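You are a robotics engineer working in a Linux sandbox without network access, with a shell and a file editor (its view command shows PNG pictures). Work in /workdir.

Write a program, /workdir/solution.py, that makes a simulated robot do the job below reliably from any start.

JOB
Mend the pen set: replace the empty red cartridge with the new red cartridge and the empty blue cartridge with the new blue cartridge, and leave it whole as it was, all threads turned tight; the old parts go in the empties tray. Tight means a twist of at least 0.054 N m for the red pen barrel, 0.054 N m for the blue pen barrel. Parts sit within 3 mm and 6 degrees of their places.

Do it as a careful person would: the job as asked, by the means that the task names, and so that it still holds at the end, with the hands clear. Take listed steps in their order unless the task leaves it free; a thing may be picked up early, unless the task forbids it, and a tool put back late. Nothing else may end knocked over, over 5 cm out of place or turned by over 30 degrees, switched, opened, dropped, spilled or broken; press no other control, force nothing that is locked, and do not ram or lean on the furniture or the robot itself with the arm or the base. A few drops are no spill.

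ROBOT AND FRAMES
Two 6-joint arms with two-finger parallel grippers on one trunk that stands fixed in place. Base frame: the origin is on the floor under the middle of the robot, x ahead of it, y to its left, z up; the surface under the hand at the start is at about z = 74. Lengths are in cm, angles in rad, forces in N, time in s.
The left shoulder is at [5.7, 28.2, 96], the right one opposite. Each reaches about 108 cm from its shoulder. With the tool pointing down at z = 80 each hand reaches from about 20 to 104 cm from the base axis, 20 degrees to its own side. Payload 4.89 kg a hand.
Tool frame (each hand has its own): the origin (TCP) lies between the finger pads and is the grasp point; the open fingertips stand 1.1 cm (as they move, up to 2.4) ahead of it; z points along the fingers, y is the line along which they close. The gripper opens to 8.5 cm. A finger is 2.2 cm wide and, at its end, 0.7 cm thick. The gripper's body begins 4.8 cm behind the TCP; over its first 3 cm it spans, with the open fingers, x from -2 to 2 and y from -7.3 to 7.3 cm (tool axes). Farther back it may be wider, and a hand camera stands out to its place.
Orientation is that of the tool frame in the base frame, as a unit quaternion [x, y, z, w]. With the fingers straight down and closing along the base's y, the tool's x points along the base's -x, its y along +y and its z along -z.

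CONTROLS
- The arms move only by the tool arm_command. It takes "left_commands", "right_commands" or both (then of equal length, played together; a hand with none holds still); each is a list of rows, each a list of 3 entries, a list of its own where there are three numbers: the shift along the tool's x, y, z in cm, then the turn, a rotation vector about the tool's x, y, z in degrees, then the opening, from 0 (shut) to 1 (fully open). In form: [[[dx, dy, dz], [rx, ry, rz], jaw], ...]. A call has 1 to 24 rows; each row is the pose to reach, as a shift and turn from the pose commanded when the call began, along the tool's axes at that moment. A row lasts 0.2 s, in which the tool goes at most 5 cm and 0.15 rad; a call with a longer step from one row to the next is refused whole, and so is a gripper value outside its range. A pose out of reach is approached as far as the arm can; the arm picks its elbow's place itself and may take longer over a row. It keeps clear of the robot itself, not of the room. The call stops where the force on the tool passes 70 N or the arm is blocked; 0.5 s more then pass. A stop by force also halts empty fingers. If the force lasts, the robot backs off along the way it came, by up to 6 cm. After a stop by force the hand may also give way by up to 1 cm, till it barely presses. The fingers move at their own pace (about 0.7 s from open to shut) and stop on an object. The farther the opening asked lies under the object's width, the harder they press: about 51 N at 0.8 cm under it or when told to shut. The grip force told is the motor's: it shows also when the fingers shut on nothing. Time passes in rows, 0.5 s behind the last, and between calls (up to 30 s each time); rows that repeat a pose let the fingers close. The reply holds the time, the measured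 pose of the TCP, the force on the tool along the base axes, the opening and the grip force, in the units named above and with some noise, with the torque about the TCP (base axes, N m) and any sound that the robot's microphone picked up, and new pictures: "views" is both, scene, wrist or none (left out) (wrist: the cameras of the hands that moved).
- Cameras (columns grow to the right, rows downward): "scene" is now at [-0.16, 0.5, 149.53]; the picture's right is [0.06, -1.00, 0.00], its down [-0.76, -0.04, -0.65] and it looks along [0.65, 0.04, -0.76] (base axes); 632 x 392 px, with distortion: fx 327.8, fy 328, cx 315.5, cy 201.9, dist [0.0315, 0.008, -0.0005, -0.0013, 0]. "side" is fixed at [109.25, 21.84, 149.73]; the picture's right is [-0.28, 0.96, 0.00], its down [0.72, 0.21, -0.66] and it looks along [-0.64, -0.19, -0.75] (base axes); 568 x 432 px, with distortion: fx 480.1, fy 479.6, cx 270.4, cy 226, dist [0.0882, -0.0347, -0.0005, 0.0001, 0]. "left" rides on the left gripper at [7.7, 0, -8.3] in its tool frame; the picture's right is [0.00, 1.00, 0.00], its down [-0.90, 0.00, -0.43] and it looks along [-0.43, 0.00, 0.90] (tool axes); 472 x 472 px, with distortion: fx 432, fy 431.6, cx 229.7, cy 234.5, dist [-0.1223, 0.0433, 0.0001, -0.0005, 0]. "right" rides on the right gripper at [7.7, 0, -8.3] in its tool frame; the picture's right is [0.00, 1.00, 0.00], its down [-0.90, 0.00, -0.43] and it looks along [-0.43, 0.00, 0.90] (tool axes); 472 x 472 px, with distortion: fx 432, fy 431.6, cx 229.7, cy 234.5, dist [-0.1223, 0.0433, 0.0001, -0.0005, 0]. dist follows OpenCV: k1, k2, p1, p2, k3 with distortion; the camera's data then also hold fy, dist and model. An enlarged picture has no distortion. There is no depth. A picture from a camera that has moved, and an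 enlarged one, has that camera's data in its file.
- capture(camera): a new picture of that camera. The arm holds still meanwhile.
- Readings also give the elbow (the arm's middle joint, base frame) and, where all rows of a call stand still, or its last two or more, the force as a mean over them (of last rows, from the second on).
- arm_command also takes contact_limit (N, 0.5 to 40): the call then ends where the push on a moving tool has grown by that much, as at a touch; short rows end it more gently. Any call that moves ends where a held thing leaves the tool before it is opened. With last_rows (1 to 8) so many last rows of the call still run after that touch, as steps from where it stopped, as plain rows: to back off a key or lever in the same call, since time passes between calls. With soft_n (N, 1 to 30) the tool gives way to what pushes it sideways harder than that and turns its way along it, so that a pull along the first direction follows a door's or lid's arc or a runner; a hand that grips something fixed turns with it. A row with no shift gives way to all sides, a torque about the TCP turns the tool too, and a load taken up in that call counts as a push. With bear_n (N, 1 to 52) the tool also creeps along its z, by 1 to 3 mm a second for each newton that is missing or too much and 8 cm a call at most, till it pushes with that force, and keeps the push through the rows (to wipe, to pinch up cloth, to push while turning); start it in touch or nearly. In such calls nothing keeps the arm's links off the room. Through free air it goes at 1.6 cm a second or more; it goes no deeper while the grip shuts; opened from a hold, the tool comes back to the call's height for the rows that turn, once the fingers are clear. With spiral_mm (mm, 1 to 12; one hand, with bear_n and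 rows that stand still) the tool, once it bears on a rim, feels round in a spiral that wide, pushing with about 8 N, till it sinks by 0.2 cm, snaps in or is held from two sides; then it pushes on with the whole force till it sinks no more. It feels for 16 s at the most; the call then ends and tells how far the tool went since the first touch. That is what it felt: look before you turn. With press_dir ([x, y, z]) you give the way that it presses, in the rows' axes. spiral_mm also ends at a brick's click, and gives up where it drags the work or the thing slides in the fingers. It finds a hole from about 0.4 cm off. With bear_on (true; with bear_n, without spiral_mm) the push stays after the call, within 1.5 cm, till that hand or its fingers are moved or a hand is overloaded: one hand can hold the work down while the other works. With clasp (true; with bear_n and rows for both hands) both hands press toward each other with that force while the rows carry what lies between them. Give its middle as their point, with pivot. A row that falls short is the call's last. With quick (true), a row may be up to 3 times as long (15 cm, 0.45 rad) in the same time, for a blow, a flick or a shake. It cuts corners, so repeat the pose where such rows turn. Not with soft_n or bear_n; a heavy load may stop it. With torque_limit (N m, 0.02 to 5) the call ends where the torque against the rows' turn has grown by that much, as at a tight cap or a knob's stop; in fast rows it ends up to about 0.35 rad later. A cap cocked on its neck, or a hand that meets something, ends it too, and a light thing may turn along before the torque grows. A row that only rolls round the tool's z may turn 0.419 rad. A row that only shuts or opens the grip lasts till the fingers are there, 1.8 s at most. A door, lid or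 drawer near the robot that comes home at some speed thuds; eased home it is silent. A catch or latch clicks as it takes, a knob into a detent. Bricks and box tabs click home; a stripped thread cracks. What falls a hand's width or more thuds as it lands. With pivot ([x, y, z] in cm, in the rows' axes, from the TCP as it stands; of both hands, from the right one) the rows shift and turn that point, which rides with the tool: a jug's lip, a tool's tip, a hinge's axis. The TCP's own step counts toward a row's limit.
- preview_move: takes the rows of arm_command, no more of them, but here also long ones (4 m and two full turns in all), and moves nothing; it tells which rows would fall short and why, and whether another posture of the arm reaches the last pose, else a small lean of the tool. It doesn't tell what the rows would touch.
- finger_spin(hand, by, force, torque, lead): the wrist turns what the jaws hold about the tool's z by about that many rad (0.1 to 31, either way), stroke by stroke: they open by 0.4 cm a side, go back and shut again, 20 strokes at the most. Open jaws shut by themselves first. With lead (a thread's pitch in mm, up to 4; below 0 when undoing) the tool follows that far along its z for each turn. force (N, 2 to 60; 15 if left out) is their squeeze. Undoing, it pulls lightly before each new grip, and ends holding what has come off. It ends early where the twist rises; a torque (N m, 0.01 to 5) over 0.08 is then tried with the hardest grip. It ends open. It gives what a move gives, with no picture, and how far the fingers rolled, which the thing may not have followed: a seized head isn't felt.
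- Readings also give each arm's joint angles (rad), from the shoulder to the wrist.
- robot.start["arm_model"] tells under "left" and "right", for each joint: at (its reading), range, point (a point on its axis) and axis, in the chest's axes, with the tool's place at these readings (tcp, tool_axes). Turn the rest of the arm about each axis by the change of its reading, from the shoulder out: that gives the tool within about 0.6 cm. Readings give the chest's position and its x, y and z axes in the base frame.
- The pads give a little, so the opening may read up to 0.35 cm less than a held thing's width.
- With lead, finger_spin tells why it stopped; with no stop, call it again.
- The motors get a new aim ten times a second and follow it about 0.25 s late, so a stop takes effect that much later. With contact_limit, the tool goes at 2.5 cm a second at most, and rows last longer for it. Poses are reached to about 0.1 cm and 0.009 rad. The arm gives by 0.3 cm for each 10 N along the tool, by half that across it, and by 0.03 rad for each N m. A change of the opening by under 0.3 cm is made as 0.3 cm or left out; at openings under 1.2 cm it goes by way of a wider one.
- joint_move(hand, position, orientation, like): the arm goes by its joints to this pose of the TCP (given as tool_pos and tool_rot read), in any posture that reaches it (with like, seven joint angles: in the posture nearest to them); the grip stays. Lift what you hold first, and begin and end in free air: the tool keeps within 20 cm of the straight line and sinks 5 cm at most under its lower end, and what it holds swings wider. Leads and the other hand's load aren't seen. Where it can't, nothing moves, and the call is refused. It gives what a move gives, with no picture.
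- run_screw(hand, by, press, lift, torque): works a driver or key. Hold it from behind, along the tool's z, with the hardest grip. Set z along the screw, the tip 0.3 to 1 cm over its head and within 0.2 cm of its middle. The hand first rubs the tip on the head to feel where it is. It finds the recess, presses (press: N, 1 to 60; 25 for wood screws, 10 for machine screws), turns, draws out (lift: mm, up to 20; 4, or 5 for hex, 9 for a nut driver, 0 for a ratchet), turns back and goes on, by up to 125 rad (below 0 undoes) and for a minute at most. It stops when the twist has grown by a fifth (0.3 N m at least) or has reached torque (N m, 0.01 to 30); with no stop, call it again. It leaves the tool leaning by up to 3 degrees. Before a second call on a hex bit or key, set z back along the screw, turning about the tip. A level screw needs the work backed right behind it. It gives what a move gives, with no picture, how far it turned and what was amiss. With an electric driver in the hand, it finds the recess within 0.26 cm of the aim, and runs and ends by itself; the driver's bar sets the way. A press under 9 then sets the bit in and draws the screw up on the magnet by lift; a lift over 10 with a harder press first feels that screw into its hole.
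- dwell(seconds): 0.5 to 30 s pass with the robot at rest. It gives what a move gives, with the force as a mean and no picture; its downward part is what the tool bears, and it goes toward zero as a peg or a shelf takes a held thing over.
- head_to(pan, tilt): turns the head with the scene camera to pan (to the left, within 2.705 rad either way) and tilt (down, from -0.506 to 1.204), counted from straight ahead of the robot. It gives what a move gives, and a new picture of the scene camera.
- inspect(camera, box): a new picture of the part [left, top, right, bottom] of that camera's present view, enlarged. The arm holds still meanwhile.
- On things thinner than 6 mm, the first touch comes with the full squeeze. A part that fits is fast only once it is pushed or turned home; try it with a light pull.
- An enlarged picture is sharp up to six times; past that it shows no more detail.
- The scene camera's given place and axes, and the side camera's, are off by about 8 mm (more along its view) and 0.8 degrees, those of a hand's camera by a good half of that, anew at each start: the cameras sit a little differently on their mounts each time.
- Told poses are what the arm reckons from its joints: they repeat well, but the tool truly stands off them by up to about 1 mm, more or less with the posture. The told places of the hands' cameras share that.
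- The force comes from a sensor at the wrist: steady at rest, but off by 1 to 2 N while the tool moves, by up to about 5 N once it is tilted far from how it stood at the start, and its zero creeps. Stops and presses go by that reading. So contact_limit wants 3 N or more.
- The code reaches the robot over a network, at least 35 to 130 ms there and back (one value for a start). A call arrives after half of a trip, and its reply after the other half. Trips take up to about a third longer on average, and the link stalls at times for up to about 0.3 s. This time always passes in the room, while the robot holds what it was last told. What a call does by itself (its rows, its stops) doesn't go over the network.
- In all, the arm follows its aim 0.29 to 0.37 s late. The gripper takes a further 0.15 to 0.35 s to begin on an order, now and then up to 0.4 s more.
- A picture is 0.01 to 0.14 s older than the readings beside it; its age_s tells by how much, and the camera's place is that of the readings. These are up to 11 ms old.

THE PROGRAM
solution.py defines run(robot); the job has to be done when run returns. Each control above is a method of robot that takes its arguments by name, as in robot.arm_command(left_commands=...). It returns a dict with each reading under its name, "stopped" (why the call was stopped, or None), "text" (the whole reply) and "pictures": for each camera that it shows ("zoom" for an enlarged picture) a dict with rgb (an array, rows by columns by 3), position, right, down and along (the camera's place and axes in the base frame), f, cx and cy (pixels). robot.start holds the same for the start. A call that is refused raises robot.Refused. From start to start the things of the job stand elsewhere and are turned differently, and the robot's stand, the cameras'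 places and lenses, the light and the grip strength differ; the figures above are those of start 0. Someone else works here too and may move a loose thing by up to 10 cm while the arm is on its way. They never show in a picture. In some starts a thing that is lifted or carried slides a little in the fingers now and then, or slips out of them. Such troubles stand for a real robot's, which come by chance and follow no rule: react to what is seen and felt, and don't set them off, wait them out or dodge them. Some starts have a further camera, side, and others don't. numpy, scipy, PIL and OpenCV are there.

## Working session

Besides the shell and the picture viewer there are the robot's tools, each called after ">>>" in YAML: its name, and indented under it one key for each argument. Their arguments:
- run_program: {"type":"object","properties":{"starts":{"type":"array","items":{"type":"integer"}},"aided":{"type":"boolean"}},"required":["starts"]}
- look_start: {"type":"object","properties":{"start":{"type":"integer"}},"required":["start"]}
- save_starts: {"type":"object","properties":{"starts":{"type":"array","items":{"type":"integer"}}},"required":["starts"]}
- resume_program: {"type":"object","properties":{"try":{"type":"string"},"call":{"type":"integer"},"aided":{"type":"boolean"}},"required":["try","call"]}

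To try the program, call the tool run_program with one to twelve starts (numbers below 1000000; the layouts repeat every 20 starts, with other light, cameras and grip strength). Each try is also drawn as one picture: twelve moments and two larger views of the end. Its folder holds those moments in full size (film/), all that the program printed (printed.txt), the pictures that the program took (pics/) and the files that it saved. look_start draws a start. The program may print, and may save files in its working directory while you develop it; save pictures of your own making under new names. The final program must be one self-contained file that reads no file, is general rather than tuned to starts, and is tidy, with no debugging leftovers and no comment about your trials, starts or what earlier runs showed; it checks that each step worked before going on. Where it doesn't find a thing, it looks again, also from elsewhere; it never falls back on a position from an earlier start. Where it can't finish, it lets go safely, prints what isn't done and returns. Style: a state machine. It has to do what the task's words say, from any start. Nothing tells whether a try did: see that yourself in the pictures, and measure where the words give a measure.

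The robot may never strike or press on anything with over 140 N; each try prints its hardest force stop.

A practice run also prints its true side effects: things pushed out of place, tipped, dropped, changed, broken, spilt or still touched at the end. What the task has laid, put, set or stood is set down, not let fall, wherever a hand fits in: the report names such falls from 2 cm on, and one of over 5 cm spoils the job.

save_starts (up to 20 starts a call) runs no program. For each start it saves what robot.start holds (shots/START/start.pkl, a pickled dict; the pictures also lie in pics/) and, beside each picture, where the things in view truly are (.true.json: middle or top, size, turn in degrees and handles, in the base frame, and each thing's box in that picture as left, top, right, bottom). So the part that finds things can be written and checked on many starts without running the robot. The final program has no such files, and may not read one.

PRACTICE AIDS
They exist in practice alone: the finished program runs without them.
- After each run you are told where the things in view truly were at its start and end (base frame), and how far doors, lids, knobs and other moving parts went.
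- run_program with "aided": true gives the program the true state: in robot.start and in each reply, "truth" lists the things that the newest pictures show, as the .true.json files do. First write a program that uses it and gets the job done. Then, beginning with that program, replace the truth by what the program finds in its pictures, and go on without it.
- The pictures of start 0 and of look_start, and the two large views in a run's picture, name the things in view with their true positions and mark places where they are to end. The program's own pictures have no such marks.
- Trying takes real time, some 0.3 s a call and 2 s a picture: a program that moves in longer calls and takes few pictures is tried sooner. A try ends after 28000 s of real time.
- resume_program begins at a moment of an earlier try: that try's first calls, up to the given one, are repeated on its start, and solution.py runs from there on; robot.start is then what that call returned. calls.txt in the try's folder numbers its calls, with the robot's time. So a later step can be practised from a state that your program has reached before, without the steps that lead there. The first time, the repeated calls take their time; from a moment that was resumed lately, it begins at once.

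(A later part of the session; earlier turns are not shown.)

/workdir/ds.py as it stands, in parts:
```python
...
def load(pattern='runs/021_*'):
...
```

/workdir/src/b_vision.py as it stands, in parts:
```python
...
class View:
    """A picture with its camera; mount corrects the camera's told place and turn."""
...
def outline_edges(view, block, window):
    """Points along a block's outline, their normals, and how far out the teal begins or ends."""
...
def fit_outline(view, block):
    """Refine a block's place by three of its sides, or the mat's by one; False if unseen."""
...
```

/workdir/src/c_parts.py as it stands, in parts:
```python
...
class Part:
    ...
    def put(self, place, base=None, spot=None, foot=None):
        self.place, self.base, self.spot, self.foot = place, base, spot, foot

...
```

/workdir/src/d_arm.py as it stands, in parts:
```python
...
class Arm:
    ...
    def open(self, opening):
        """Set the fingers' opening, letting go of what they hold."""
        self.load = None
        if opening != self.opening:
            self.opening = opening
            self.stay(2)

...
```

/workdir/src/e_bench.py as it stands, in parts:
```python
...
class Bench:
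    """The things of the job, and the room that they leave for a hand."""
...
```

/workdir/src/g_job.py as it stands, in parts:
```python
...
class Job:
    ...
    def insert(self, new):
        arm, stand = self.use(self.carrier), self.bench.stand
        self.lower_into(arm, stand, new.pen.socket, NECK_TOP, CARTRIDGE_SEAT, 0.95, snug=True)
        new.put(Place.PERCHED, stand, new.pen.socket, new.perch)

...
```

```bash
cd /workdir && grep -n "" runs/037_start2014/log.txt | grep -v "arm_command" | tail -120 | cut -c1-200; cat h_resume.py h_slips2.py
```

```text
598:  #497 t919 R n2 d[0.03, 0.02, 5.0] r[0.0, 0.0, -0.0]  -> [67.9, -8.31, 87.82] F[-1.2, -0.6, 0.8] Tz0.03 w0.0/34   
599:  #498 t920 R n3 d[0.0, 0.0, 0.0] r[0.0, 0.0, 0.0]  -> [67.89, -8.24, 87.87] F[-1.0, -0.35, 0.27] Tz0.02 w0.0/34   
600:  #499 t923 R n12 d[0.0, -0.0, 2.2] r[0.0, 0.0, -0.0] {'contact_limit': 4.0} -> [67.91, -8.24, 86.62] F[-1.2, -0.4, 1.7] Tz0.03 w0.0/34  STOP stopped in row 10 (right hand): the force on the tool 
601:  #500 t924 R n4 d[0.0, 0.0, 0.3] r[0.0, 0.0, 0.0]  -> [67.92, -8.23, 86.61] F[-1.91, -0.72, 6.65] Tz0.02 w0.0/32   
602:  #501 t926 R n4 d[0.0, 0.0, 0.3] r[0.0, 0.0, 0.0]  -> [67.9, -8.2, 86.59] F[-1.06, -0.6, 12.73] Tz0.03 w0.0/32   
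603:  #502 t928 R n4 d[0.0, 0.0, 0.3] r[0.0, 0.0, 0.0]  -> [68.0, -8.28, 86.52] F[-1.55, -0.27, 16.98] Tz0.03 w0.0/32   
604:  #503 t929 R n4 d[0.0, 0.0, 0.3] r[0.0, 0.0, 0.0]  -> [67.98, -8.2, 86.22] F[-1.28, -0.66, 17.11] Tz0.02 w0.0/32 snap  
605:  #504 t931 R n6 d[0.05, -0.01, -2.88] r[-0.0, 0.0, -0.0]  -> [67.82, -8.25, 88.28] F[-1.2, -0.4, -0.5] Tz0.01 w0.0/34   
606:== TAKE blue barrel (call 504, t 931, real 1169)
607:  #505 t934 R n13 d[26.86, -35.75, -20.5] r[0.0, 0.0, -0.0]  -> [41.0, -44.03, 108.72] F[-0.8, 0.3, 0.1] Tz0.01 w0.0/34   
608:  #506 t938 L n11 d[-28.13, -25.95, 16.0] r[0.0, -0.0, 0.0]  -> [69.19, 18.24, 92.91] F[-0.1, 0.4, -0.1] Tz0.03 w0.0/33   
609:  #507 capture {'camera': 'left'}
610:   LOC barrel rest err [-0.06  0.04] yaw -0.1
611:   INK blue r0.46 z79.2 0.46
612:  #508 t941 L n2 d[0.0, 0.0, 0.0] r[0.0, 0.0, 0.0]  -> [69.2, 18.12, 92.81] F[0.0, 0.38, 0.03] Tz0.01 w2.89/0   
613:  #509 t945 L n14 d[0.0, 2.98, 6.7] r[0.0, -0.0, -90.0]  -> [69.22, 21.13, 86.12] F[-0.8, -0.1, 0.8] Tz0.04 w2.89/0   
614:  #510 t946 L n1 d[0.0, -0.0, 0.25] r[0.0, 0.0, -0.0]  -> [69.21, 21.15, 85.96] F[-0.5, 0.1, 1.0] Tz0.02 w2.89/0   
615:  #511 t949 L n12 d[0.0, -0.0, 5.85] r[0.0, 0.0, 0.0] {'contact_limit': 4.0} -> [69.17, 21.08, 80.02] F[-0.4, 0.5, 0.4] Tz0.02 w2.89/0   
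616:  #512 t950 L n2 d[0.0, 0.0, 0.0] r[0.0, 0.0, 0.0]  -> [69.17, 21.08, 80.02] F[-0.21, 0.29, 0.39] Tz0.03 w1.52/42   
617:  #513 t952 L n2 d[0.0, 0.0, 0.0] r[0.0, 0.0, 0.0]  -> [69.17, 21.08, 80.02] F[-0.23, 0.3, 0.34] Tz0.02 w2.81/0   
618:  #514 t954 L n4 d[0.0, 0.0, 0.0] r[0.0, 0.0, 90.0]  -> [69.19, 21.08, 80.03] F[-0.3, 0.5, 0.2] Tz0.04 w2.81/0   
619:  #515 t955 L n2 d[0.0, 0.0, 0.0] r[0.0, 0.0, 0.0]  -> [69.19, 21.08, 80.03] F[-0.22, 0.42, 0.25] Tz0.04 w1.55/42   
620:  #516 t956 L n3 d[-0.0, 0.0, -2.5] r[0.0, 0.0, -0.0]  -> [69.15, 21.08, 82.58] F[-0.2, 0.3, -0.1] Tz0.01 w1.55/42   
621:== MOUNT blue barrel (call 516, t 956, real 1195)
622:  #517 t958 L n3 d[0.0, -0.0, -11.5] r[0.0, 0.0, 0.0]  -> [69.22, 21.16, 94.08] F[0.2, 0.3, -0.4] Tz0.0 w1.55/42   
623:   DROP blue barrel at row 2
624:  #518 t960 L n5 d[0.79, -18.3, 0.0] r[-0.0, -0.0, -0.0]  -> [68.52, 2.82, 94.11] F[-0.3, 0.7, 0.6] Tz0.03 w2.52/0 thud  
625:  #519 t961 L n2 d[0, 0, 0] r[0, 0, 0]  -> [68.51, 2.83, 94.1] F[-0.12, 0.74, 0.26] Tz0.04 w0.0/31   
626:!! Setback the blue barrel slipped from the fingers
627:== RECOVER blue barrel (call 519, t 961, real 1200)
628:  #520 t964 L n13 d[27.32, 41.28, -14.76] r[-0.0, -0.0, 0.0]  -> [40.95, 44.03, 108.73] F[0.0, 0.3, -0.2] Tz0.01 w0.0/31   
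629:  #521 t967 R n2 d[0.0, 0.0, 0.0] r[0.0, 0.0, 0.0]  -> [41.06, -44.13, 108.76] F[-0.76, -0.15, -0.17] Tz0.02 w8.51/0   
630:  #522 t970 R n13 d[-26.02, 39.87, 16.0] r[0.0, 0.0, -0.0]  -> [66.96, -4.13, 92.76] F[-1.8, -0.5, 0.2] Tz0.03 w8.51/0   
631:  #523 capture {'camera': 'right'}
632:   LOC pen stand err [-0.11  0.07] yaw 0.5
633:  #524 t974 R n18 d[-3.1, 12.55, 0.0] r[0.0, 0.0, 120.0]  -> [70.02, 8.37, 92.81] F[-1.2, -0.9, 0.3] Tz0.02 w8.51/0   
634:  #525 capture {'camera': 'right'}
635:  #526 t978 R n12 d[-2.49, -2.96, 0.0] r[0.0, 0.0, -80.0]  -> [66.2, 7.74, 92.81] F[-0.5, -0.5, 0.0] Tz0.02 w8.51/0   
636:  #527 capture {'camera': 'right'}
637:  #528 t981 R n10 d[-1.3, -6.88, 1.57] r[-22.0, -14.0, -39.0]  -> [62.81, 1.59, 91.28] F[-2.2, 0.4, 0.2] Tz-0.08 w8.51/0   
638:  #529 capture {'camera': 'right'}
639:  #530 t984 R n10 d[-3.66, 2.4, 0.37] r[8.0, 25.0, -39.0]  -> [66.26, 3.85, 92.79] F[-1.5, -0.4, 0.1] Tz0.02 w8.51/0   
640:  #531 capture {'camera': 'right'}
641:  #532 t987 R n12 d[-2.49, -2.96, 0.0] r[-0.0, -0.0, -80.0]  -> [70.04, 3.22, 92.77] F[-1.4, -0.1, 0.0] Tz0.02 w8.51/0   
642:  #533 capture {'camera': 'right'}
643:   FIND blue barrel reach 15.0 fit 1.37 mid [68.57  7.5  78.39] slope 0 way 79 (1s) TRUE ([68.6, 7.5, 78.4], 0, 533)
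644:  #534 t992 R n18 d[4.78, 6.43, 0.0] r[0.0, 0.0, 120.0]  -> [66.95, -4.21, 92.78] F[-1.0, -0.4, -0.3] Tz0.02 w8.51/0   
645:  #535 capture {'camera': 'right'}
646:   LOC pen stand err [-0.1   0.06] yaw 0.5
647:  #536 t995 R n6 d[-1.01, 21.08, 0.08] r[-4.0, -4.0, 0.0]  -> [67.89, 16.95, 92.77] F[-1.8, -0.5, 0.3] Tz0.01 w8.51/0   
648:  #537 capture {'camera': 'right'}
649:   LOC barrel rest err [-0.05  0.03] yaw 0.0
650:  #538 t999 R n19 d[-2.1, -6.85, -0.4] r[7.0, -2.0, 120.0]  -> [70.01, 10.05, 92.88] F[-1.6, -0.2, 0.5] Tz0.02 w8.51/0   
651:  #539 capture {'camera': 'right'}
652:  #540 inspect {'camera': 'right', 'box': [144, 155, 309, 320]}
653:  #541 t1003 R n12 d[-2.49, -2.96, 0.0] r[-0.0, 0.0, -80.0]  -> [66.2, 9.34, 92.83] F[-1.4, -0.2, 0.4] Tz0.02 w8.51/0   
654:  #542 capture {'camera': 'right'}
655:  #543 inspect {'camera': 'right', 'box': [143, 157, 308, 322]}
656:  #544 t1006 R n10 d[-1.41, -6.91, 1.57] r[-22.0, -14.0, -39.0]  -> [62.84, 3.21, 91.24] F[-2.3, 0.4, -0.6] Tz-0.08 w8.51/0   
657:  #545 capture {'camera': 'right'}
658:  #546 inspect {'camera': 'right', 'box': [146, 115, 317, 286]}
659:  #547 t1009 R n10 d[-3.58, 2.5, 0.37] r[8.0, 25.0, -39.0]  -> [66.18, 5.55, 92.81] F[-1.8, -0.6, -0.2] Tz0.02 w8.51/0   
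660:  #548 capture {'camera': 'right'}
661:  #549 inspect {'camera': 'right', 'box': [140, 155, 305, 321]}
662:  #550 t1012 R n12 d[-2.49, -2.96, 0.0] r[-0.0, -0.0, -80.0]  -> [70.04, 4.84, 92.74] F[-1.6, -0.7, -0.1] Tz0.02 w8.51/0   
663:  #551 capture {'camera': 'right'}
664:  #552 inspect {'camera': 'right', 'box': [140, 153, 307, 320]}
665:   FIND blue barrel reach 5.0 fit 1.50 mid [68.59  7.51 78.45] slope 0 way 72 (1s) TRUE ([68.6, 7.5, 78.4], 0, 552)
666:  #553 t1018 R n18 d[27.53, 49.8, -16.0] r[0.0, 0.0, 120.0]  -> [41.0, -44.14, 108.64] F[-1.2, -0.5, -0.1] Tz0.03 w8.51/0   
667:  #554 t1020 L n2 d[0.0, 0.0, 0.0] r[0.0, 0.0, 0.0]  -> [40.95, 44.02, 108.73] F[0.16, 0.52, -0.15] Tz0.03 w2.89/0   
668:  #555 t1024 L n13 d[-27.59, -36.49, 23.72] r[0.0, 0.0, 70.0]  -> [68.6, 7.59, 85.15] F[-0.5, 0.4, -0.2] Tz0.02 w2.89/0   
669:  #556 t1028 L n12 d[-0.0, -0.0, 5.85] r[-0.0, -0.0, -0.0] {'contact_limit': 4.0} -> [68.6, 7.47, 79.3] F[-0.1, -0.6, 0.7] Tz0.03 w2.89/0   
670:  #557 t1030 L n2 d[0.0, 0.0, 0.0] r[0.0, 0.0, 0.0]  -> [68.59, 7.45, 79.28] F[-0.05, 0.01, 0.63] Tz0.03 w1.48/42   
671:  #558 t1031 L n3 d[-0.0, -0.0, -2.5] r[-0.0, 0.0, 0.0]  -> [68.59, 7.45, 81.78] F[-0.2, 0.8, -0.4] Tz0.02 w1.48/41   
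672:== MOUNT blue barrel (call 558, t 1031, real 1269)
673:  #559 t1033 L n4 d[0.0, 0.0, -12.25] r[0.0, 0.0, 0.0]  -> [68.57, 7.54, 94.02] F[-0.4, -0.3, -0.3] Tz0.01 w1.48/42   
674:  #560 t1036 L n11 d[-14.55, -6.1, -0.0] r[0.0, 0.0, -70.0]  -> [67.76, -8.29, 93.98] F[0.2, 0.9, 0.2] Tz0.04 w1.48/42   
675:  #561 t1037 L n1 d[0.0, 0.0, 1.18] r[-0.0, 0.0, -0.0]  -> [67.78, -8.25, 92.88] F[0.1, 0.4, 0.2] Tz0.02 w1.48/41   
676:  #562 capture {'camera': 'left'}
677:   LOC pen stand err [-0.05  0.03] yaw 0.4
678:  #563 t1038 L n1 d[-0.04, -0.04, 0.0] r[0.0, 0.0, 0.0]  -> [67.85, -8.28, 92.85] F[0.0, 0.4, 0.2] Tz0.01 w1.48/42   
679:  #564 t1040 L n8 d[0.0, 0.0, 3.6] r[0.0, 0.0, 0.0] {'contact_limit': 4.0} -> [67.89, -8.3, 89.26] F[-0.1, 0.2, 0.7] Tz0.04 w1.48/42   
680:  #565 t1045 L n23 d[0.0, 0.0, 4.5] r[0.0, 0.0, 0.0] {'contact_limit': 4.0} -> [67.91, -8.28, 85.39] F[0.3, 0.1, 1.2] Tz0.03 w1.48/42  STOP stopped in row 21 (left hand): the force on the tool cha
681:  #566 t1047 L n2 d[0.0, 0.0, 0.0] r[0.0, 0.0, 0.0]  -> [67.91, -8.28, 85.39] F[-0.06, 0.14, 0.64] Tz0.02 w2.92/0   
682:== TIGHTEN blue barrel (call 566, t 1047, real 1290)
683:  #567 t1048 L n2 d[-0.01, -0.01, -6.0] r[0.0, 0.0, 0.0]  -> [67.86, -8.28, 91.38] F[0.1, 0.3, -0.3] Tz0.01 w2.92/0   
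684:  #568 t1052 L n16 d[27.08, 52.14, -17.57] r[-0.0, 0.0, -0.0]  -> [40.73, 43.88, 108.88] F[-0.2, -0.3, -0.1] Tz0.01 w2.92/0   
685:  #569 t1053 L n1 d[-0.27, 0.12, 0.08] r[-0.0, 0.0, 0.0]  -> [41.09, 44.03, 108.81] F[-0.1, 0.2, 0.1] Tz0.04 w2.92/0   
686:  #570 t1056 R n12 d[-26.88, 35.71, 16.0] r[0.0, 0.0, 0.0]  -> [67.64, -8.17, 92.63] F[-1.3, -0.4, 0.7] Tz0.03 w8.51/0   
687:  #571 t1057 R n1 d[-0.24, -0.12, -0.17] r[-0.0, -1.0, 0.0]  -> [67.95, -8.36, 92.85] F[-1.6, -0.6, 0.0] Tz0.02 w8.51/0   
688:  #572 capture {'camera': 'right'}
689:   LOC pen stand err [0.01 0.04] yaw 0.3
690:  #573 t1059 R n2 d[0.0, 0.0, 0.0] r[0.0, 0.0, 0.0]  -> [67.94, -8.38, 92.81] F[-1.18, -0.5, 0.26] Tz0.02 w2.85/0   
691:  #574 t1060 R n1 d[0.05, 0.01, 1.65] r[0.0, -0.0, 0.0]  -> [67.91, -8.39, 91.14] F[-1.4, -0.5, 0.6] Tz0.04 w2.85/0   
692:  #575 t1063 R n12 d[-0.0, -0.0, 5.85] r[0.0, -0.0, 0.0] {'contact_limit': 4.0} -> [67.88, -8.36, 85.33] F[-1.3, -0.5, 0.8] Tz0.03 w2.85/0   
693:  #576 t1065 R n9 d[0.0, 0.0, -0.0] r[0.0, 0.0, -184.0]  -> [67.88, -8.35, 85.32] F[-1.0, 0.3, -0.1] Tz0.02 w2.85/0   
694:  #577 t1067 R n2 d[0.0, 0.0, 0.0] r[0.0, 0.0, 0.0]  -> [67.89, -8.34, 85.31] F[-1.13, -0.21, -0.03] Tz0.02 w1.52/20   
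695:  #578 t1071 R n13 d[0.0, 0.0, 0.08] r[0.0, 0.0, 292.0] {'torque_limit': 0.06} -> [67.86, -8.26, 85.24] F[-3.7, -0.1, 0.5] Tz0.02 w1.52/20   
696:  #579 t1073 R n2 d[0.0, 0.0, 0.0] r[0.0, 0.0, 0.0]  -> [67.93, -8.27, 85.24] F[-2.26, -0.56, 0.41] Tz0.02 w2.85/0   
697:  #580 t1076 R n13 d[0.0, 0.0, -0.0] r[0.0, 0.0, -292.0]  -> [67.91, -8.31, 85.19] F[-1.2, -1.0, -0.1] Tz0.04 w2.85/0   
698:  #581 t1078 R n2 d[0.0, 0.0, 0.0] r[0.0, 0.0, 0.0]  -> [67.91, -8.32, 85.23] F[-1.39, -0.62, -0.08] Tz0.02 w1.52/20   
699:  #582 t1082 R n13 d[0.0, 0.0, 0.08] r[0.0, 0.0, 293.0] {'torque_limit': 0.06} -> [67.86, -8.25, 85.17] F[-3.2, 1.9, 0.0] Tz0.04 w1.52/20   
700:  #583 t1083 R n2 d[0.0, 0.0, 0.0] r[0.0, 0.0, 0.0]  -> [67.97, -8.28, 85.16] F[-1.8, -0.06, 0.32] Tz0.03 w2.85/0   
701:  #584 t1086 R n13 d[0.0, 0.0, -0.0] r[0.0, 0.0, -293.0]  -> [67.95, -8.33, 85.18] F[-1.6, -0.5, 0.2] Tz0.03 w2.85/0   
702:  #585 t1088 R n2 d[0.0, 0.0, 0.0] r[0.0, 0.0, 0.0]  -> [67.95, -8.33, 85.19] F[-1.63, -0.38, 0.8] Tz0.03 w1.52/20   
703:  #586 t1093 R n13 d[0.0, 0.0, 0.08] r[0.0, 0.0, 293.0] {'torque_limit': 0.06} -> [67.86, -8.24, 85.1] F[-3.4, 1.7, 3.4] Tz0.04 w1.52/20   
704:  #587 t1095 R n2 d[0.0, 0.0, 0.0] r[0.0, 0.0, 0.0]  -> [67.86, -8.23, 85.1] F[-1.25, -0.17, 0.04] Tz0.03 w2.85/0   
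705:  #588 t1098 R n13 d[0.0, 0.0, -0.0] r[0.0, 0.0, -293.0]  -> [67.92, -8.35, 85.06] F[-1.2, -0.7, -0.1] Tz0.03 w2.85/0   
706:  #589 t1101 R n2 d[0.0, 0.0, 0.0] r[0.0, 0.0, 0.0]  -> [67.92, -8.34, 85.07] F[-1.48, -0.46, 0.08] Tz0.02 w1.55/21   
707:  #590 t1105 R n13 d[0.0, 0.0, 0.08] r[0.0, 0.0, 293.0] {'torque_limit': 0.06} -> [67.84, -8.35, 85.03] F[-2.1, -0.6, 0.2] Tz-0.02 w1.52/19  STOP stopped in row 10 (right hand): the torque grew by
708:  #591 t1106 R n1 d[0.0, 0.0, 0.0] r[0.0, 0.0, 5.0]  -> [67.83, -8.35, 85.03] F[-1.4, -0.1, 0.0] Tz0.09 w1.52/19   
709:  #592 t1107 R n1 d[0.0, 0.0, 0.0] r[0.0, 0.0, 5.0]  -> [67.83, -8.34, 85.03] F[-1.5, 0.2, 0.3] Tz0.08 w1.52/19   
710:  #593 t1108 R n1 d[0.0, 0.0, 0.0] r[0.0, 0.0, 5.0]  -> [67.83, -8.34, 85.03] F[-1.5, -0.1, 0.4] Tz0.09 w1.52/20   
711:  #594 t1108 R n1 d[0.0, 0.0, 0.0] r[0.0, 0.0, 5.0]  -> [67.83, -8.34, 85.03] F[-1.6, -0.2, 0.5] Tz0.1 w1.52/19   
712:  #595 t1109 R n1 d[0.0, 0.0, 0.0] r[0.0, 0.0, 5.0]  -> [67.82, -8.34, 85.02] F[-1.9, -0.1, 0.7] Tz0.21 w1.48/19   
713:  #596 t1111 R n2 d[0.0, 0.0, 0.0] r[0.0, 0.0, 0.0]  -> [67.82, -8.35, 85.03] F[-1.7, -0.18, 0.58] Tz0.04 w2.85/0   
714:  #597 t1112 R n2 d[0.0, 0.0, -0.0] r[0.0, 0.0, -36.0]  -> [67.83, -8.34, 85.03] F[-1.1, 0.0, -0.1] Tz0.03 w2.85/0   
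715:  #598 t1113 R n2 d[-0.02, 0.03, -6.0] r[0.0, 0.0, 0.0]  -> [67.83, -8.34, 91.0] F[-1.3, -0.4, 0.0] Tz0.03 w2.85/0   
716:  #599 t1116 R n13 d[26.79, -35.55, -18.05] r[0.0, 0.0, 0.0]  -> [41.04, -44.06, 108.8] F[-1.4, -0.2, 0.3] Tz0.03 w2.85/0   
717:== END call 599 t 1116 real 1390
def hook(job, spy):
    b = job.bench; red = b.pens[0]
    if spy.start['left_tool_pos'][1] > 0:
        P = dict(mat=((63.1, -8.0), -88), stand=((64.1, -4.9), -71), holder=((64.7, -28.4), -88), tray=((59.0, 11.9), -88), rest=((69.0, 12.2), -88))
        M = [-0.1868, 0.3199, 0.3876, -0.0025, -0.0015, 0.0016], [0.2662, 0.3154, 0.9141, -0.0019, 0.0009, -0.0024]
        red.barrel.lose(np.array([63.8, 8.5])); goal = lambda: red.barrel.place is Place.STORED
    else:
        P = dict(mat=((62.9, 7.5), -91), stand=((60.8, 5.0), -93), holder=((63.6, -13.0), -91), tray=((59.6, 27.5), -91), rest=((69.6, 27.4), -91))
        M = [0.1348, 0.1983, 0.3568, -0.0013, -0.0045, 0.0011], [-0.4084, -0.2933, 0.4816, -0.0041, -0.0016, -0.0026]
        red.barrel.put(Place.STORED, b.rest, np.array([3.0, 0.0]), REST_TOP); red.empty.put(Place.DISCARDED)
        red.new.lose(np.array([57.7, -6.0])); b.holes.discard((-4.0, 2.2)); goal = lambda: red.new.place is Place.SEATED
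    for k, (c, y) in P.items(): getattr(b, k).put(c, np.radians(y))
    job.surveyed = True
    job.left.mount, job.right.mount = map(np.array, M)
    job.right.opening = min(8.5, float(spy.start['right_grip_width']))
    nxt = job.next_step
    job.next_step = lambda: (Step.DONE, None) if goal() else nxt()
CFG['pics'] = False
CFG['seed'] = 11; CFG['drops'] = 4; CFG['pics'] = False
def hook(job, spy):
    rng = np.random.default_rng(int(1000 * abs(spy.start['right_tool_pos'][0]) + 77 * abs(spy.start['left_tool_pos'][1])) + CFG.get('seed', 0))
    plan, now, count = {}, {}, Counter()
    carries = [(p, k) for pen in job.bench.pens for p, k in ((pen.barrel, 1), (pen.barrel, 2), (pen.empty, 1), (pen.new, 1), (pen.new, 1))]
    for i in rng.choice(len(carries), CFG.get('drops', 3), replace=False):
        p, k = carries[i]; plan[p.name, k] = rng.uniform(1.0, 22 if 'empty' in p.name else 36)
    _log('PLAN', plan)
    hold = Arm.hold
    def _hold(self, part, ends=None):
        hold(self, part, ends); spy.carried = 0.0
        if not job.tries[Step.RECOVER, part] > count[part, 'r']: count[part] += 1; now[part] = plan.get((part.name, count[part]))
        else: now[part] = None
        count[part, 'r'] = job.tries[Step.RECOVER, part]
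    Arm.hold = _hold
    spy.drop = lambda part: now.get(part)
    spy.dropped = lambda part: now.pop(part)
```

```bash
cd /workdir && grep -n "^==\|^!!\|LOC emp\|DROP" runs/037_start2014/log.txt | cut -c1-120 | sed -n 1,80p; sed -n '/#45[0-9] /,/#475 /p' runs/037_start2014/log.txt | cut -c1-190 | head -50; cat runs/037_start2014/calls.txt | sed -n 450,480p | cut -c1-120; cat mont.py; grep -n MOUNT runs/037_start2014/log.txt | head -3
```

```text
2:== SURVEY mat (call 0, t 0, real 0)
4:== CALIBRATE left (call 1, t 0, real 2)
15:== CALIBRATE right (call 10, t 20, real 20)
26:== UNSCREW red barrel (call 19, t 42, real 39)
57:== PARK red barrel (call 48, t 108, real 137)
67:== PULL empty red cartridge (call 56, t 120, real 157)
99:== DISCARD empty red cartridge (call 82, t 176, real 273)
100:   DROP empty red cartridge at row 0
103:!! Setback the empty red cartridge slipped from the fingers
104:== RECOVER empty red cartridge (call 84, t 180, real 282)
137:   LOC empties tray err [-0.05 -0.01] yaw 0.3
162:== DISCARD empty red cartridge (call 135, t 266, real 371)
166:   LOC empties tray err [-0.09  0.06] yaw 0.4
174:   LOC empties tray err [-0.07  0.04] yaw 0.3
175:== TAKE new red cartridge (call 145, t 281, real 386)
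194:== INSERT new red cartridge (call 156, t 299, real 402)
204:== PRESS new red cartridge (call 164, t 315, real 426)
223:== TAKE red barrel (call 181, t 344, real 458)
237:== MOUNT red barrel (call 192, t 363, real 475)
239:   DROP red barrel at row 0
242:!! Setback the red barrel slipped from the fingers
243:== RECOVER red barrel (call 195, t 367, real 480)
287:== SET_DOWN red barrel (call 234, t 430, real 541)
295:== RECOVER red barrel (call 240, t 444, real 557)
331:== SET_DOWN red barrel (call 273, t 499, real 605)
337:== RECOVER red barrel (call 277, t 513, real 622)
375:== MOUNT red barrel (call 312, t 572, real 674)
383:== TIGHTEN red barrel (call 318, t 584, real 688)
410:== UNSCREW blue barrel (call 343, t 635, real 776)
440:== PARK blue barrel (call 371, t 695, real 856)
450:== PULL empty blue cartridge (call 379, t 708, real 874)
477:   DROP empty blue cartridge at row 0
483:!! Setback the empty blue cartridge slipped from the fingers
484:== RECOVER empty blue cartridge (call 407, t 771, real 975)
520:   LOC empties tray err [0.   0.02] yaw 0.3
542:== DISCARD empty blue cartridge (call 457, t 849, real 1060)
546:   LOC empties tray err [1.61 0.03] yaw 1.0
550:!! Setback the empty blue cartridge met something on its way down
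551:== DISCARD empty blue cartridge (call 463, t 864, real 1081)
556:   LOC empties tray err [3.09 0.05] yaw 1.6
563:   LOC empties tray err [1.53 0.01] yaw 0.1
564:== TAKE new blue cartridge (call 473, t 882, real 1104)
582:== INSERT new blue cartridge (call 484, t 900, real 1121)
592:== PRESS new blue cartridge (call 492, t 914, real 1144)
606:== TAKE blue barrel (call 504, t 931, real 1169)
621:== MOUNT blue barrel (call 516, t 956, real 1195)
623:   DROP blue barrel at row 2
626:!! Setback the blue barrel slipped from the fingers
627:== RECOVER blue barrel (call 519, t 961, real 1200)
672:== MOUNT blue barrel (call 558, t 1031, real 1269)
682:== TIGHTEN blue barrel (call 566, t 1047, real 1290)
717:== END call 599 t 1116 real 1390
  #450 t838 R n12 d[-2.49, -2.96, -0.0] r[0.0, -0.0, -80.0]  -> [61.14, -18.64, 92.87] F[-1.3, -0.1, 0.0] Tz0.0 w8.51/0   
  #451 capture {'camera': 'right'}
  #452 inspect {'camera': 'right', 'box': [179, 166, 274, 261]}
   FIND empty blue cartridge reach 5.0 fit 1.91 mid [ 59.49 -16.07  75.16] slope 90 way 41 (1s) TRUE ([59.5, -16.1, 75.2], 90, 452)
  #453 t842 R n2 d[0.0, 0.0, 0.0] r[0.0, 0.0, 0.0]  -> [61.14, -18.63, 92.87] F[-1.17, -0.19, -0.16] Tz0.01 w4.85/0   
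  #454 t843 R n4 d[-3.03, 0.05, 13.35] r[0.0, 0.0, -11.0]  -> [59.52, -16.03, 79.53] F[-1.4, -0.2, 0.2] Tz0.02 w4.85/0   
  #455 t846 R n9 d[0.0, 0.0, 2.66] r[0.0, 0.0, 0.0] {'contact_limit': 4.0} -> [59.52, -16.01, 76.87] F[-1.7, -0.5, 0.4] Tz0.03 w4.85/0   
  #456 t848 R n2 d[0.0, 0.0, 0.0] r[0.0, 0.0, 0.0]  -> [59.49, -16.02, 76.99] F[-2.14, -0.82, 2.81] Tz0.0 w3.81/41   
  #457 t849 R n3 d[0.0, 0.0, -2.0] r[0.0, 0.0, 0.0]  -> [59.48, -16.01, 78.86] F[-1.1, 0.2, -0.6] Tz-0.01 w3.81/42   
== DISCARD empty blue cartridge (call 457, t 849, real 1060)
  #458 t850 R n1 d[0.0, 0.0, -1.75] r[0.0, 0.0, 0.0]  -> [59.54, -16.03, 80.64] F[-0.9, -0.4, -1.0] Tz-0.01 w3.81/41   
  #459 t855 R n20 d[-12.13, -1.8, -4.27] r[0.0, 0.0, 131.0]  -> [52.8, -5.72, 84.89] F[-1.1, -0.3, 0.2] Tz0.01 w3.81/42   
  #460 capture {'camera': 'right'}
   LOC empties tray err [1.61 0.03] yaw 1.0
  #461 t861 R n24 d[-2.11, 0.04, 3.99] r[0.0, 0.0, -160.0]  -> [54.9, -5.7, 80.89] F[-0.9, -0.1, 0.5] Tz0.01 w3.81/42   
  #462 t862 R n3 d[0.25, -0.09, 0.5] r[0.0, 0.0, -20.0]  -> [55.22, -5.72, 80.38] F[-1.1, -0.5, 0.0] Tz0.02 w3.81/41   
  #463 t864 R n24 d[0.0, 0.0, 4.71] r[0.0, 0.0, 0.0] {'contact_limit': 4.0} -> [55.19, -5.74, 79.5] F[-1.0, 0.1, 1.3] Tz0.01 w3.81/42  STOP stopped in row 7 (right hand): the force on the to
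!! Setback the empty blue cartridge met something on its way down
== DISCARD empty blue cartridge (call 463, t 864, real 1081)
  #464 t865 R n1 d[0.01, -0.0, -3.5] r[0.0, 0.0, 0.0]  -> [55.23, -5.72, 82.99] F[-1.2, 0.0, -0.2] Tz0.0 w3.81/42   
  #465 t870 R n24 d[-0.69, 0.03, -1.6] r[-0.0, -0.0, 160.0]  -> [54.55, -5.72, 84.62] F[-0.6, -0.5, -0.4] Tz0.0 w3.81/42   
  #466 t872 R n3 d[0.08, 0.03, -0.2] r[-0.0, 0.0, 20.0]  -> [54.44, -5.67, 84.83] F[-0.5, -0.1, 0.0] Tz-0.01 w3.81/42   
  #467 capture {'camera': 'right'}
   LOC empties tray err [3.09 0.05] yaw 1.6
  #468 t873 R n1 d[-2.31, 0.0, 1.79] r[0.0, 0.0, -1.0]  -> [56.79, -5.72, 82.95] F[-1.3, -0.3, -0.1] Tz0.01 w3.81/41   
  #469 t878 R n24 d[-0.0, 0.0, 4.68] r[-0.0, -0.0, 0.0] {'contact_limit': 4.0} -> [56.77, -5.71, 79.51] F[-0.7, 0.5, 1.5] Tz0.01 w3.81/42  STOP stopped in row 20 (right hand): the force on t
  #470 t879 R n2 d[0.0, 0.0, 0.0] r[0.0, 0.0, 0.0]  -> [56.77, -5.71, 79.51] F[-0.84, 0.18, 0.93] Tz0.01 w4.77/0   
  #471 t882 R n9 d[0.08, 0.08, -13.29] r[0.0, 0.0, 0.0]  -> [56.74, -5.64, 92.75] F[-1.0, 0.0, -0.1] Tz0.0 w4.77/0   
  #472 t882 R n1 d[0.88, -0.03, 0.01] r[0.0, -0.0, 0.0]  -> [55.86, -5.73, 92.78] F[-0.5, -0.4, -0.1] Tz0.0 w4.77/0   
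  #473 capture {'camera': 'right'}
   LOC empties tray err [1.53 0.01] yaw 0.1
== TAKE new blue cartridge (call 473, t 882, real 1104)
  #474 t884 R n5 d[-8.16, -16.68, 0.0] r[0.0, 0.0, 1.0]  -> [64.2, -22.35, 92.83] F[-1.4, 0.3, 0.1] Tz0.01 w4.77/0   
  #475 capture {'camera': 'right'}
450 838.2 s arm_command
451 838.4 s capture
452 838.5 s inspect
453 841.7 s arm_command
454 843.4 s arm_command
455 845.9 s arm_command
456 847.8 s arm_command
457 849.1 s arm_command
458 850.0 s arm_command
459 854.8 s arm_command
460 854.9 s capture
461 860.6 s arm_command
462 861.9 s arm_command
463 864.0 s arm_command
464 864.9 s arm_command
465 870.4 s arm_command
466 871.8 s arm_command
467 871.9 s capture
468 872.8 s arm_command
469 877.5 s arm_command
470 879.0 s arm_command
471 881.5 s arm_command
472 882.4 s arm_command
473 882.6 s capture
474 884.3 s arm_command
475 884.5 s capture
476 886.0 s arm_command
477 889.5 s arm_command
478 890.5 s arm_command
479 892.4 s arm_command
480 894.1 s arm_command
import sys
from PIL import Image, ImageDraw
out, cols = sys.argv[1], int(sys.argv[2]); fs = sys.argv[3:]
ims=[Image.open(f).convert('RGB') for f in fs]
w=max(i.width for i in ims); h=max(i.height for i in ims)
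W=Image.new('RGB',(w*cols,h*((len(ims)+cols-1)//cols)))
for k,i in enumerate(ims):
    d=ImageDraw.Draw(i); d.text((2,2),fs[k].split('/')[-1],fill=(255,255,0))
    W.paste(i,((k%cols)*w,(k//cols)*h))
W.save(out)
14:   MOUNT 8 [-0.2994 -0.0591  0.654   0.0045 -0.0023 -0.0019] err 0.011
25:   MOUNT 8 [ 0.0299 -0.2889 -0.0733  0.0005  0.0085  0.0029] err 0.011
237:== MOUNT red barrel (call 192, t 363, real 475)
```

```bash
cd /workdir && ls runs/037_start2014/pics | tr '\n' ' ' | cut -c1-3000; echo; cat runs/037_start2014/pics/529_right.json | head -50
```

```text
000_left.json 000_left.png 000_right.json 000_right.png 000_scene.json 000_scene.png 000_side.json 000_side.png 001_scene.json 001_scene.png 005_left.json 005_left.png 008_left.json 008_left.png 010_left.json 010_left.png 013_left.json 013_left.png 017_right.json 017_right.png 019_right.json 019_right.png 022_right.json 022_right.png 024_right.json 024_right.png 028_left.json 028_left.png 069_left.json 069_left.png 078_left.json 078_left.png 087_right.json 087_right.png 103_right.json 103_right.png 115_left.json 115_left.png 125_left.json 125_left.png 128_left.json 128_left.png 130_left.json 130_left.png 132_left.json 132_left.png 134_left.json 134_left.png 137_left.json 137_left.png 139_left.json 139_left.png 141_left.json 141_left.png 144_left.json 144_left.png 145_zoom.json 145_zoom.png 147_left.json 147_left.png 148_zoom.json 148_zoom.png 150_left.json 150_left.png 151_zoom.json 151_zoom.png 153_left.json 153_left.png 154_zoom.json 154_zoom.png 157_left.json 157_left.png 158_zoom.json 158_zoom.png 170_right.json 170_right.png 178_right.json 178_right.png 180_right.json 180_right.png 193_right.json 193_right.png 207_left.json 207_left.png 220_left.json 220_left.png 237_left.json 237_left.png 239_left.json 239_left.png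 241_left.json 241_left.png 244_left.json 244_left.png 246_left.json 246_left.png 248_left.json 248_left.png 250_left.json 250_left.png 252_left.json 252_left.png 253_zoom.json 253_zoom.png 255_left.json 255_left.png 256_zoom.json 256_zoom.png 259_left.json 259_left.png 260_zoom.json 260_zoom.png 262_left.json 262_left.png 263_zoom.json 263_zoom.png 265_left.json 265_left.png 266_zoom.json 266_zoom.png 285_left.json 285_left.png 287_left.json 287_left.png 289_left.json 289_left.png 291_left.json 291_left.png 293_left.json 293_left.png 296_left.json 296_left.png 297_zoom.json 297_zoom.png 300_left.json 300_left.png 301_zoom.json 301_zoom.png 303_left.json 303_left.png 304_zoom.json 304_zoom.png 306_left.json 306_left.png 307_zoom.json 307_zoom.png 309_left.json 309_left.png 310_zoom.json 310_zoom.png 324_left.json 324_left.png 326_left.json 326_left.png 328_left.json 328_left.png 330_left.json 330_left.png 333_left.json 333_left.png 336_left.json 336_left.png 337_zoom.json 337_zoom.png 339_left.json 339_left.png 340_zoom.json 340_zoom.png 342_left.json 342_left.png 343_zoom.json 343_zoom.png 345_left.json 345_left.png 346_zoom.json 346_zoom.png 348_left.json 348_left.png 349_zoom.json 349_zoom.png 360_left.json 360_left.png 366_left.json 366_left.png 394_left.json 394_left.png 425_left.json 425_left.png 434_right.json 434_right.png 442_left.json 442_left.png 464_right.json 464_right.png 473_right.json 473_right.png 475_right.json 475_right.png 477_right.json 477_right.png 479_right.json 479_right.png 481_right.json 481_right.png 483_right.json 483_right.png 486_right.json 486_right.png 488_right.json 488_right.png 490_right.json 490_right.png 492_right.json 492_right.png 493_zoom.json 493_zoom.png 495_right.json 495_right.png 496_z

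{"position": [56.51, -22.3, 101.06], "right": [-0.0022, 1.0, -0.0005], "down": [0.9021, 0.0022, 0.4315], "along": [0.4315, 0.0004, -0.9021], "f": 432.0, "cx": 229.7, "cy": 234.5, "fy": 431.6, "dist": [-0.1223, 0.0433, 0.0001, -0.0005, 0], "model": "radial", "age_s": 0.018}
```

```bash
cd /workdir && python3 mont.py /tmp/m1.png 3 runs/037_start2014/pics/{513,521,527}_right.png
```

```text
(no output)
```

View /tmp/m1.png

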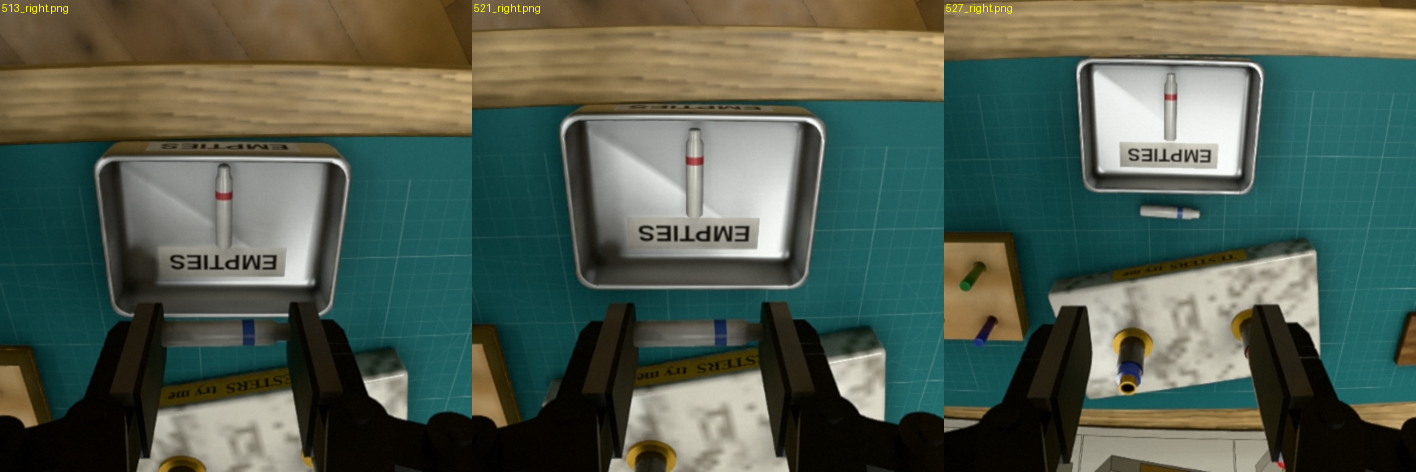

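```bash
cd /workdir && ls -la runs/*/data.pkl | awk '{print $5, $9}' | tail -60; df -h /workdir | tail -1; cat > /tmp/t_tray.py <<'E'
import sys, json, numpy as np
from PIL import Image
sys.path.insert(0, '/workdir')
src = ''.join(open(f'/workdir/src/{n}.py').read() for n in 'a_head b_vision c_parts d_arm e_bench f_find g_job'.split())
exec(src)
M = np.array([0.0299, -0.2889, -0.0733, 0.0005, 0.0085, 0.0029])
for n, prior in ((513, 0), (521, 1.6), (527, 3.1)):
    p = json.load(open(f'/workdir/runs/037_start2014/pics/{n}_right.json')); p['rgb'] = np.array(Image.open(f'/workdir/runs/037_start2014/pics/{n}_right.png').convert('RGB'))
    v = View(p, M); b = Bench().tray; b.put((52.8 + prior, -5.78), np.pi / 2)
    pts, nor, off = outline_edges(v, b, 1.5)
    for d in ((1, 0), (-1, 0), (0, 1), (0, -1)):
        k = nor @ d > 0.9; print(n, d, k.sum(), np.round(off[k], 1))
    print(fit_outline(v, b), b.centre)
E
python3 /tmp/t_tray.py
```

```text
25424073 runs/008_start0/data.pkl
25424073 runs/008_start1/data.pkl
25423918 runs/008_start9/data.pkl
2953886 runs/015_start0/data.pkl
2953886 runs/016_start0/data.pkl
5350292 runs/017_start0/data.pkl
20876835 runs/018_start0/data.pkl
29002992 runs/020_start18/data.pkl
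20876975 runs/020_start8/data.pkl
8797625 runs/020_start9/data.pkl
43703770 runs/021_start10/data.pkl
39677263 runs/021_start11/data.pkl
51237197 runs/021_start12/data.pkl
43703150 runs/021_start13/data.pkl
13499148 runs/021_start14/data.pkl
43704570 runs/021_start15/data.pkl
43703146 runs/021_start19/data.pkl
43705710 runs/021_start2/data.pkl
39006089 runs/021_start3/data.pkl
43705355 runs/021_start4/data.pkl
38334717 runs/021_start5/data.pkl
43703038 runs/021_start9/data.pkl
27599100 runs/022_start0/data.pkl
59150241 runs/022_start1/data.pkl
65862650 runs/022_start12/data.pkl
41696059 runs/022_start16/data.pkl
62506136 runs/022_start19/data.pkl
135677516 runs/022_start3/data.pkl
14172805 runs/022_start6/data.pkl
50423824 runs/022_start7/data.pkl
68549294 runs/026_start100/data.pkl
68547982 runs/026_start102/data.pkl
55122570 runs/026_start103/data.pkl
57136469 runs/026_start104/data.pkl
152458780 runs/026_start105/data.pkl
96742958 runs/026_start109/data.pkl
44382054 runs/026_start110/data.pkl
71234188 runs/026_start111/data.pkl
109497683 runs/026_start113/data.pkl
76604013 runs/026_start114/data.pkl
479376684 runs/026_start115/data.pkl
34984208 runs/026_start117/data.pkl
40353107 runs/027_start121/data.pkl
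41697179 runs/027_start123/data.pkl
39682940 runs/027_start126/data.pkl
26257325 runs/027_start127/data.pkl
28271314 runs/027_start128/data.pkl
47738103 runs/027_start132/data.pkl
40354257 runs/027_start135/data.pkl
39011696 runs/027_start136/data.pkl
39011353 runs/027_start138/data.pkl
70561274 runs/027_start139/data.pkl
35655157 runs/031_start2003/data.pkl
25585645 runs/031_start2004/data.pkl
57135695 runs/031_start2010/data.pkl
32298136 runs/031_start2012/data.pkl
162528949 runs/031_start2013/data.pkl
55118735 runs/031_start2014/data.pkl
58478957 runs/031_start2016/data.pkl
69218872 runs/031_start2019/data.pkl
/dev/vda        252G  8.4G   73G  11% /
513 (1, 0) 9 [ 1.5  1.5  1.5  1.5  1.5  1.5 -0.1 -0.1  1.3]
513 (-1, 0) 0 []
513 (0, 1) 24 [-0.1 -0.1 -0.1 -0.1 -0.1 -0.1 -0.1 -0.  -0.  -0.  -0.  -0.  -0.  -0.
 -0.  -0.  -0.   0.  -0.  -0.  -0.   0.  -0.   0. ]
513 (0, -1) 24 [-0.  -0.  -0.  -0.  -0.  -0.  -0.  -0.  -0.1 -0.1 -0.1 -0.1 -0.1 -0.1
 -0.1 -0.1 -0.1 -0.1 -0.1 -0.1 -0.1 -0.1 -0.1 -0.1]
True [54.41025351 -5.7683162 ]
521 (1, 0) 33 [-1.5 -1.5 -1.5 -1.5 -1.5 -1.5 -1.5  1.5  1.5  1.5  1.5  1.5  1.5  1.5
  1.5  1.5  1.5  1.5  1.4  1.4  1.4  1.4  1.4  1.4  1.4  1.4  1.1  1.1
 -1.5 -1.5 -1.5 -1.5 -1.5]
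521 (-1, 0) 0 []
521 (0, 1) 22 [-0.9 -0.6 -0.2 -0.1 -0.  -0.  -0.  -0.  -0.  -0.  -0.  -0.  -0.  -0.
 -0.  -0.  -0.  -0.  -0.   0.  -0.   0. ]
521 (0, -1) 21 [-1.3 -0.3 -0.1 -0.  -0.  -0.1 -0.  -0.1 -0.1 -0.1 -0.1 -0.1 -0.1 -0.1
 -0.1 -0.1 -0.1 -0.1 -0.1 -0.1 -0.1]
True [55.88871104 -5.74643924]
527 (1, 0) 13 [-1.5 -1.5 -1.5 -1.5 -1.5 -1.5 -1.5 -1.5 -1.5 -1.5 -1.5 -1.5 -1.5]
527 (-1, 0) 0 []
527 (0, 1) 15 [-0.5 -0.2 -0.1 -0.1 -0.1 -0.1 -0.1 -0.1 -0.1 -0.  -0.  -0.  -0.  -0.
 -0. ]
527 (0, -1) 14 [-0.2 -0.1 -0.  -0.  -0.  -0.  -0.  -0.  -0.  -0.  -0.  -0.  -0.  -0. ]
True [54.32612585 -5.79241102]
```

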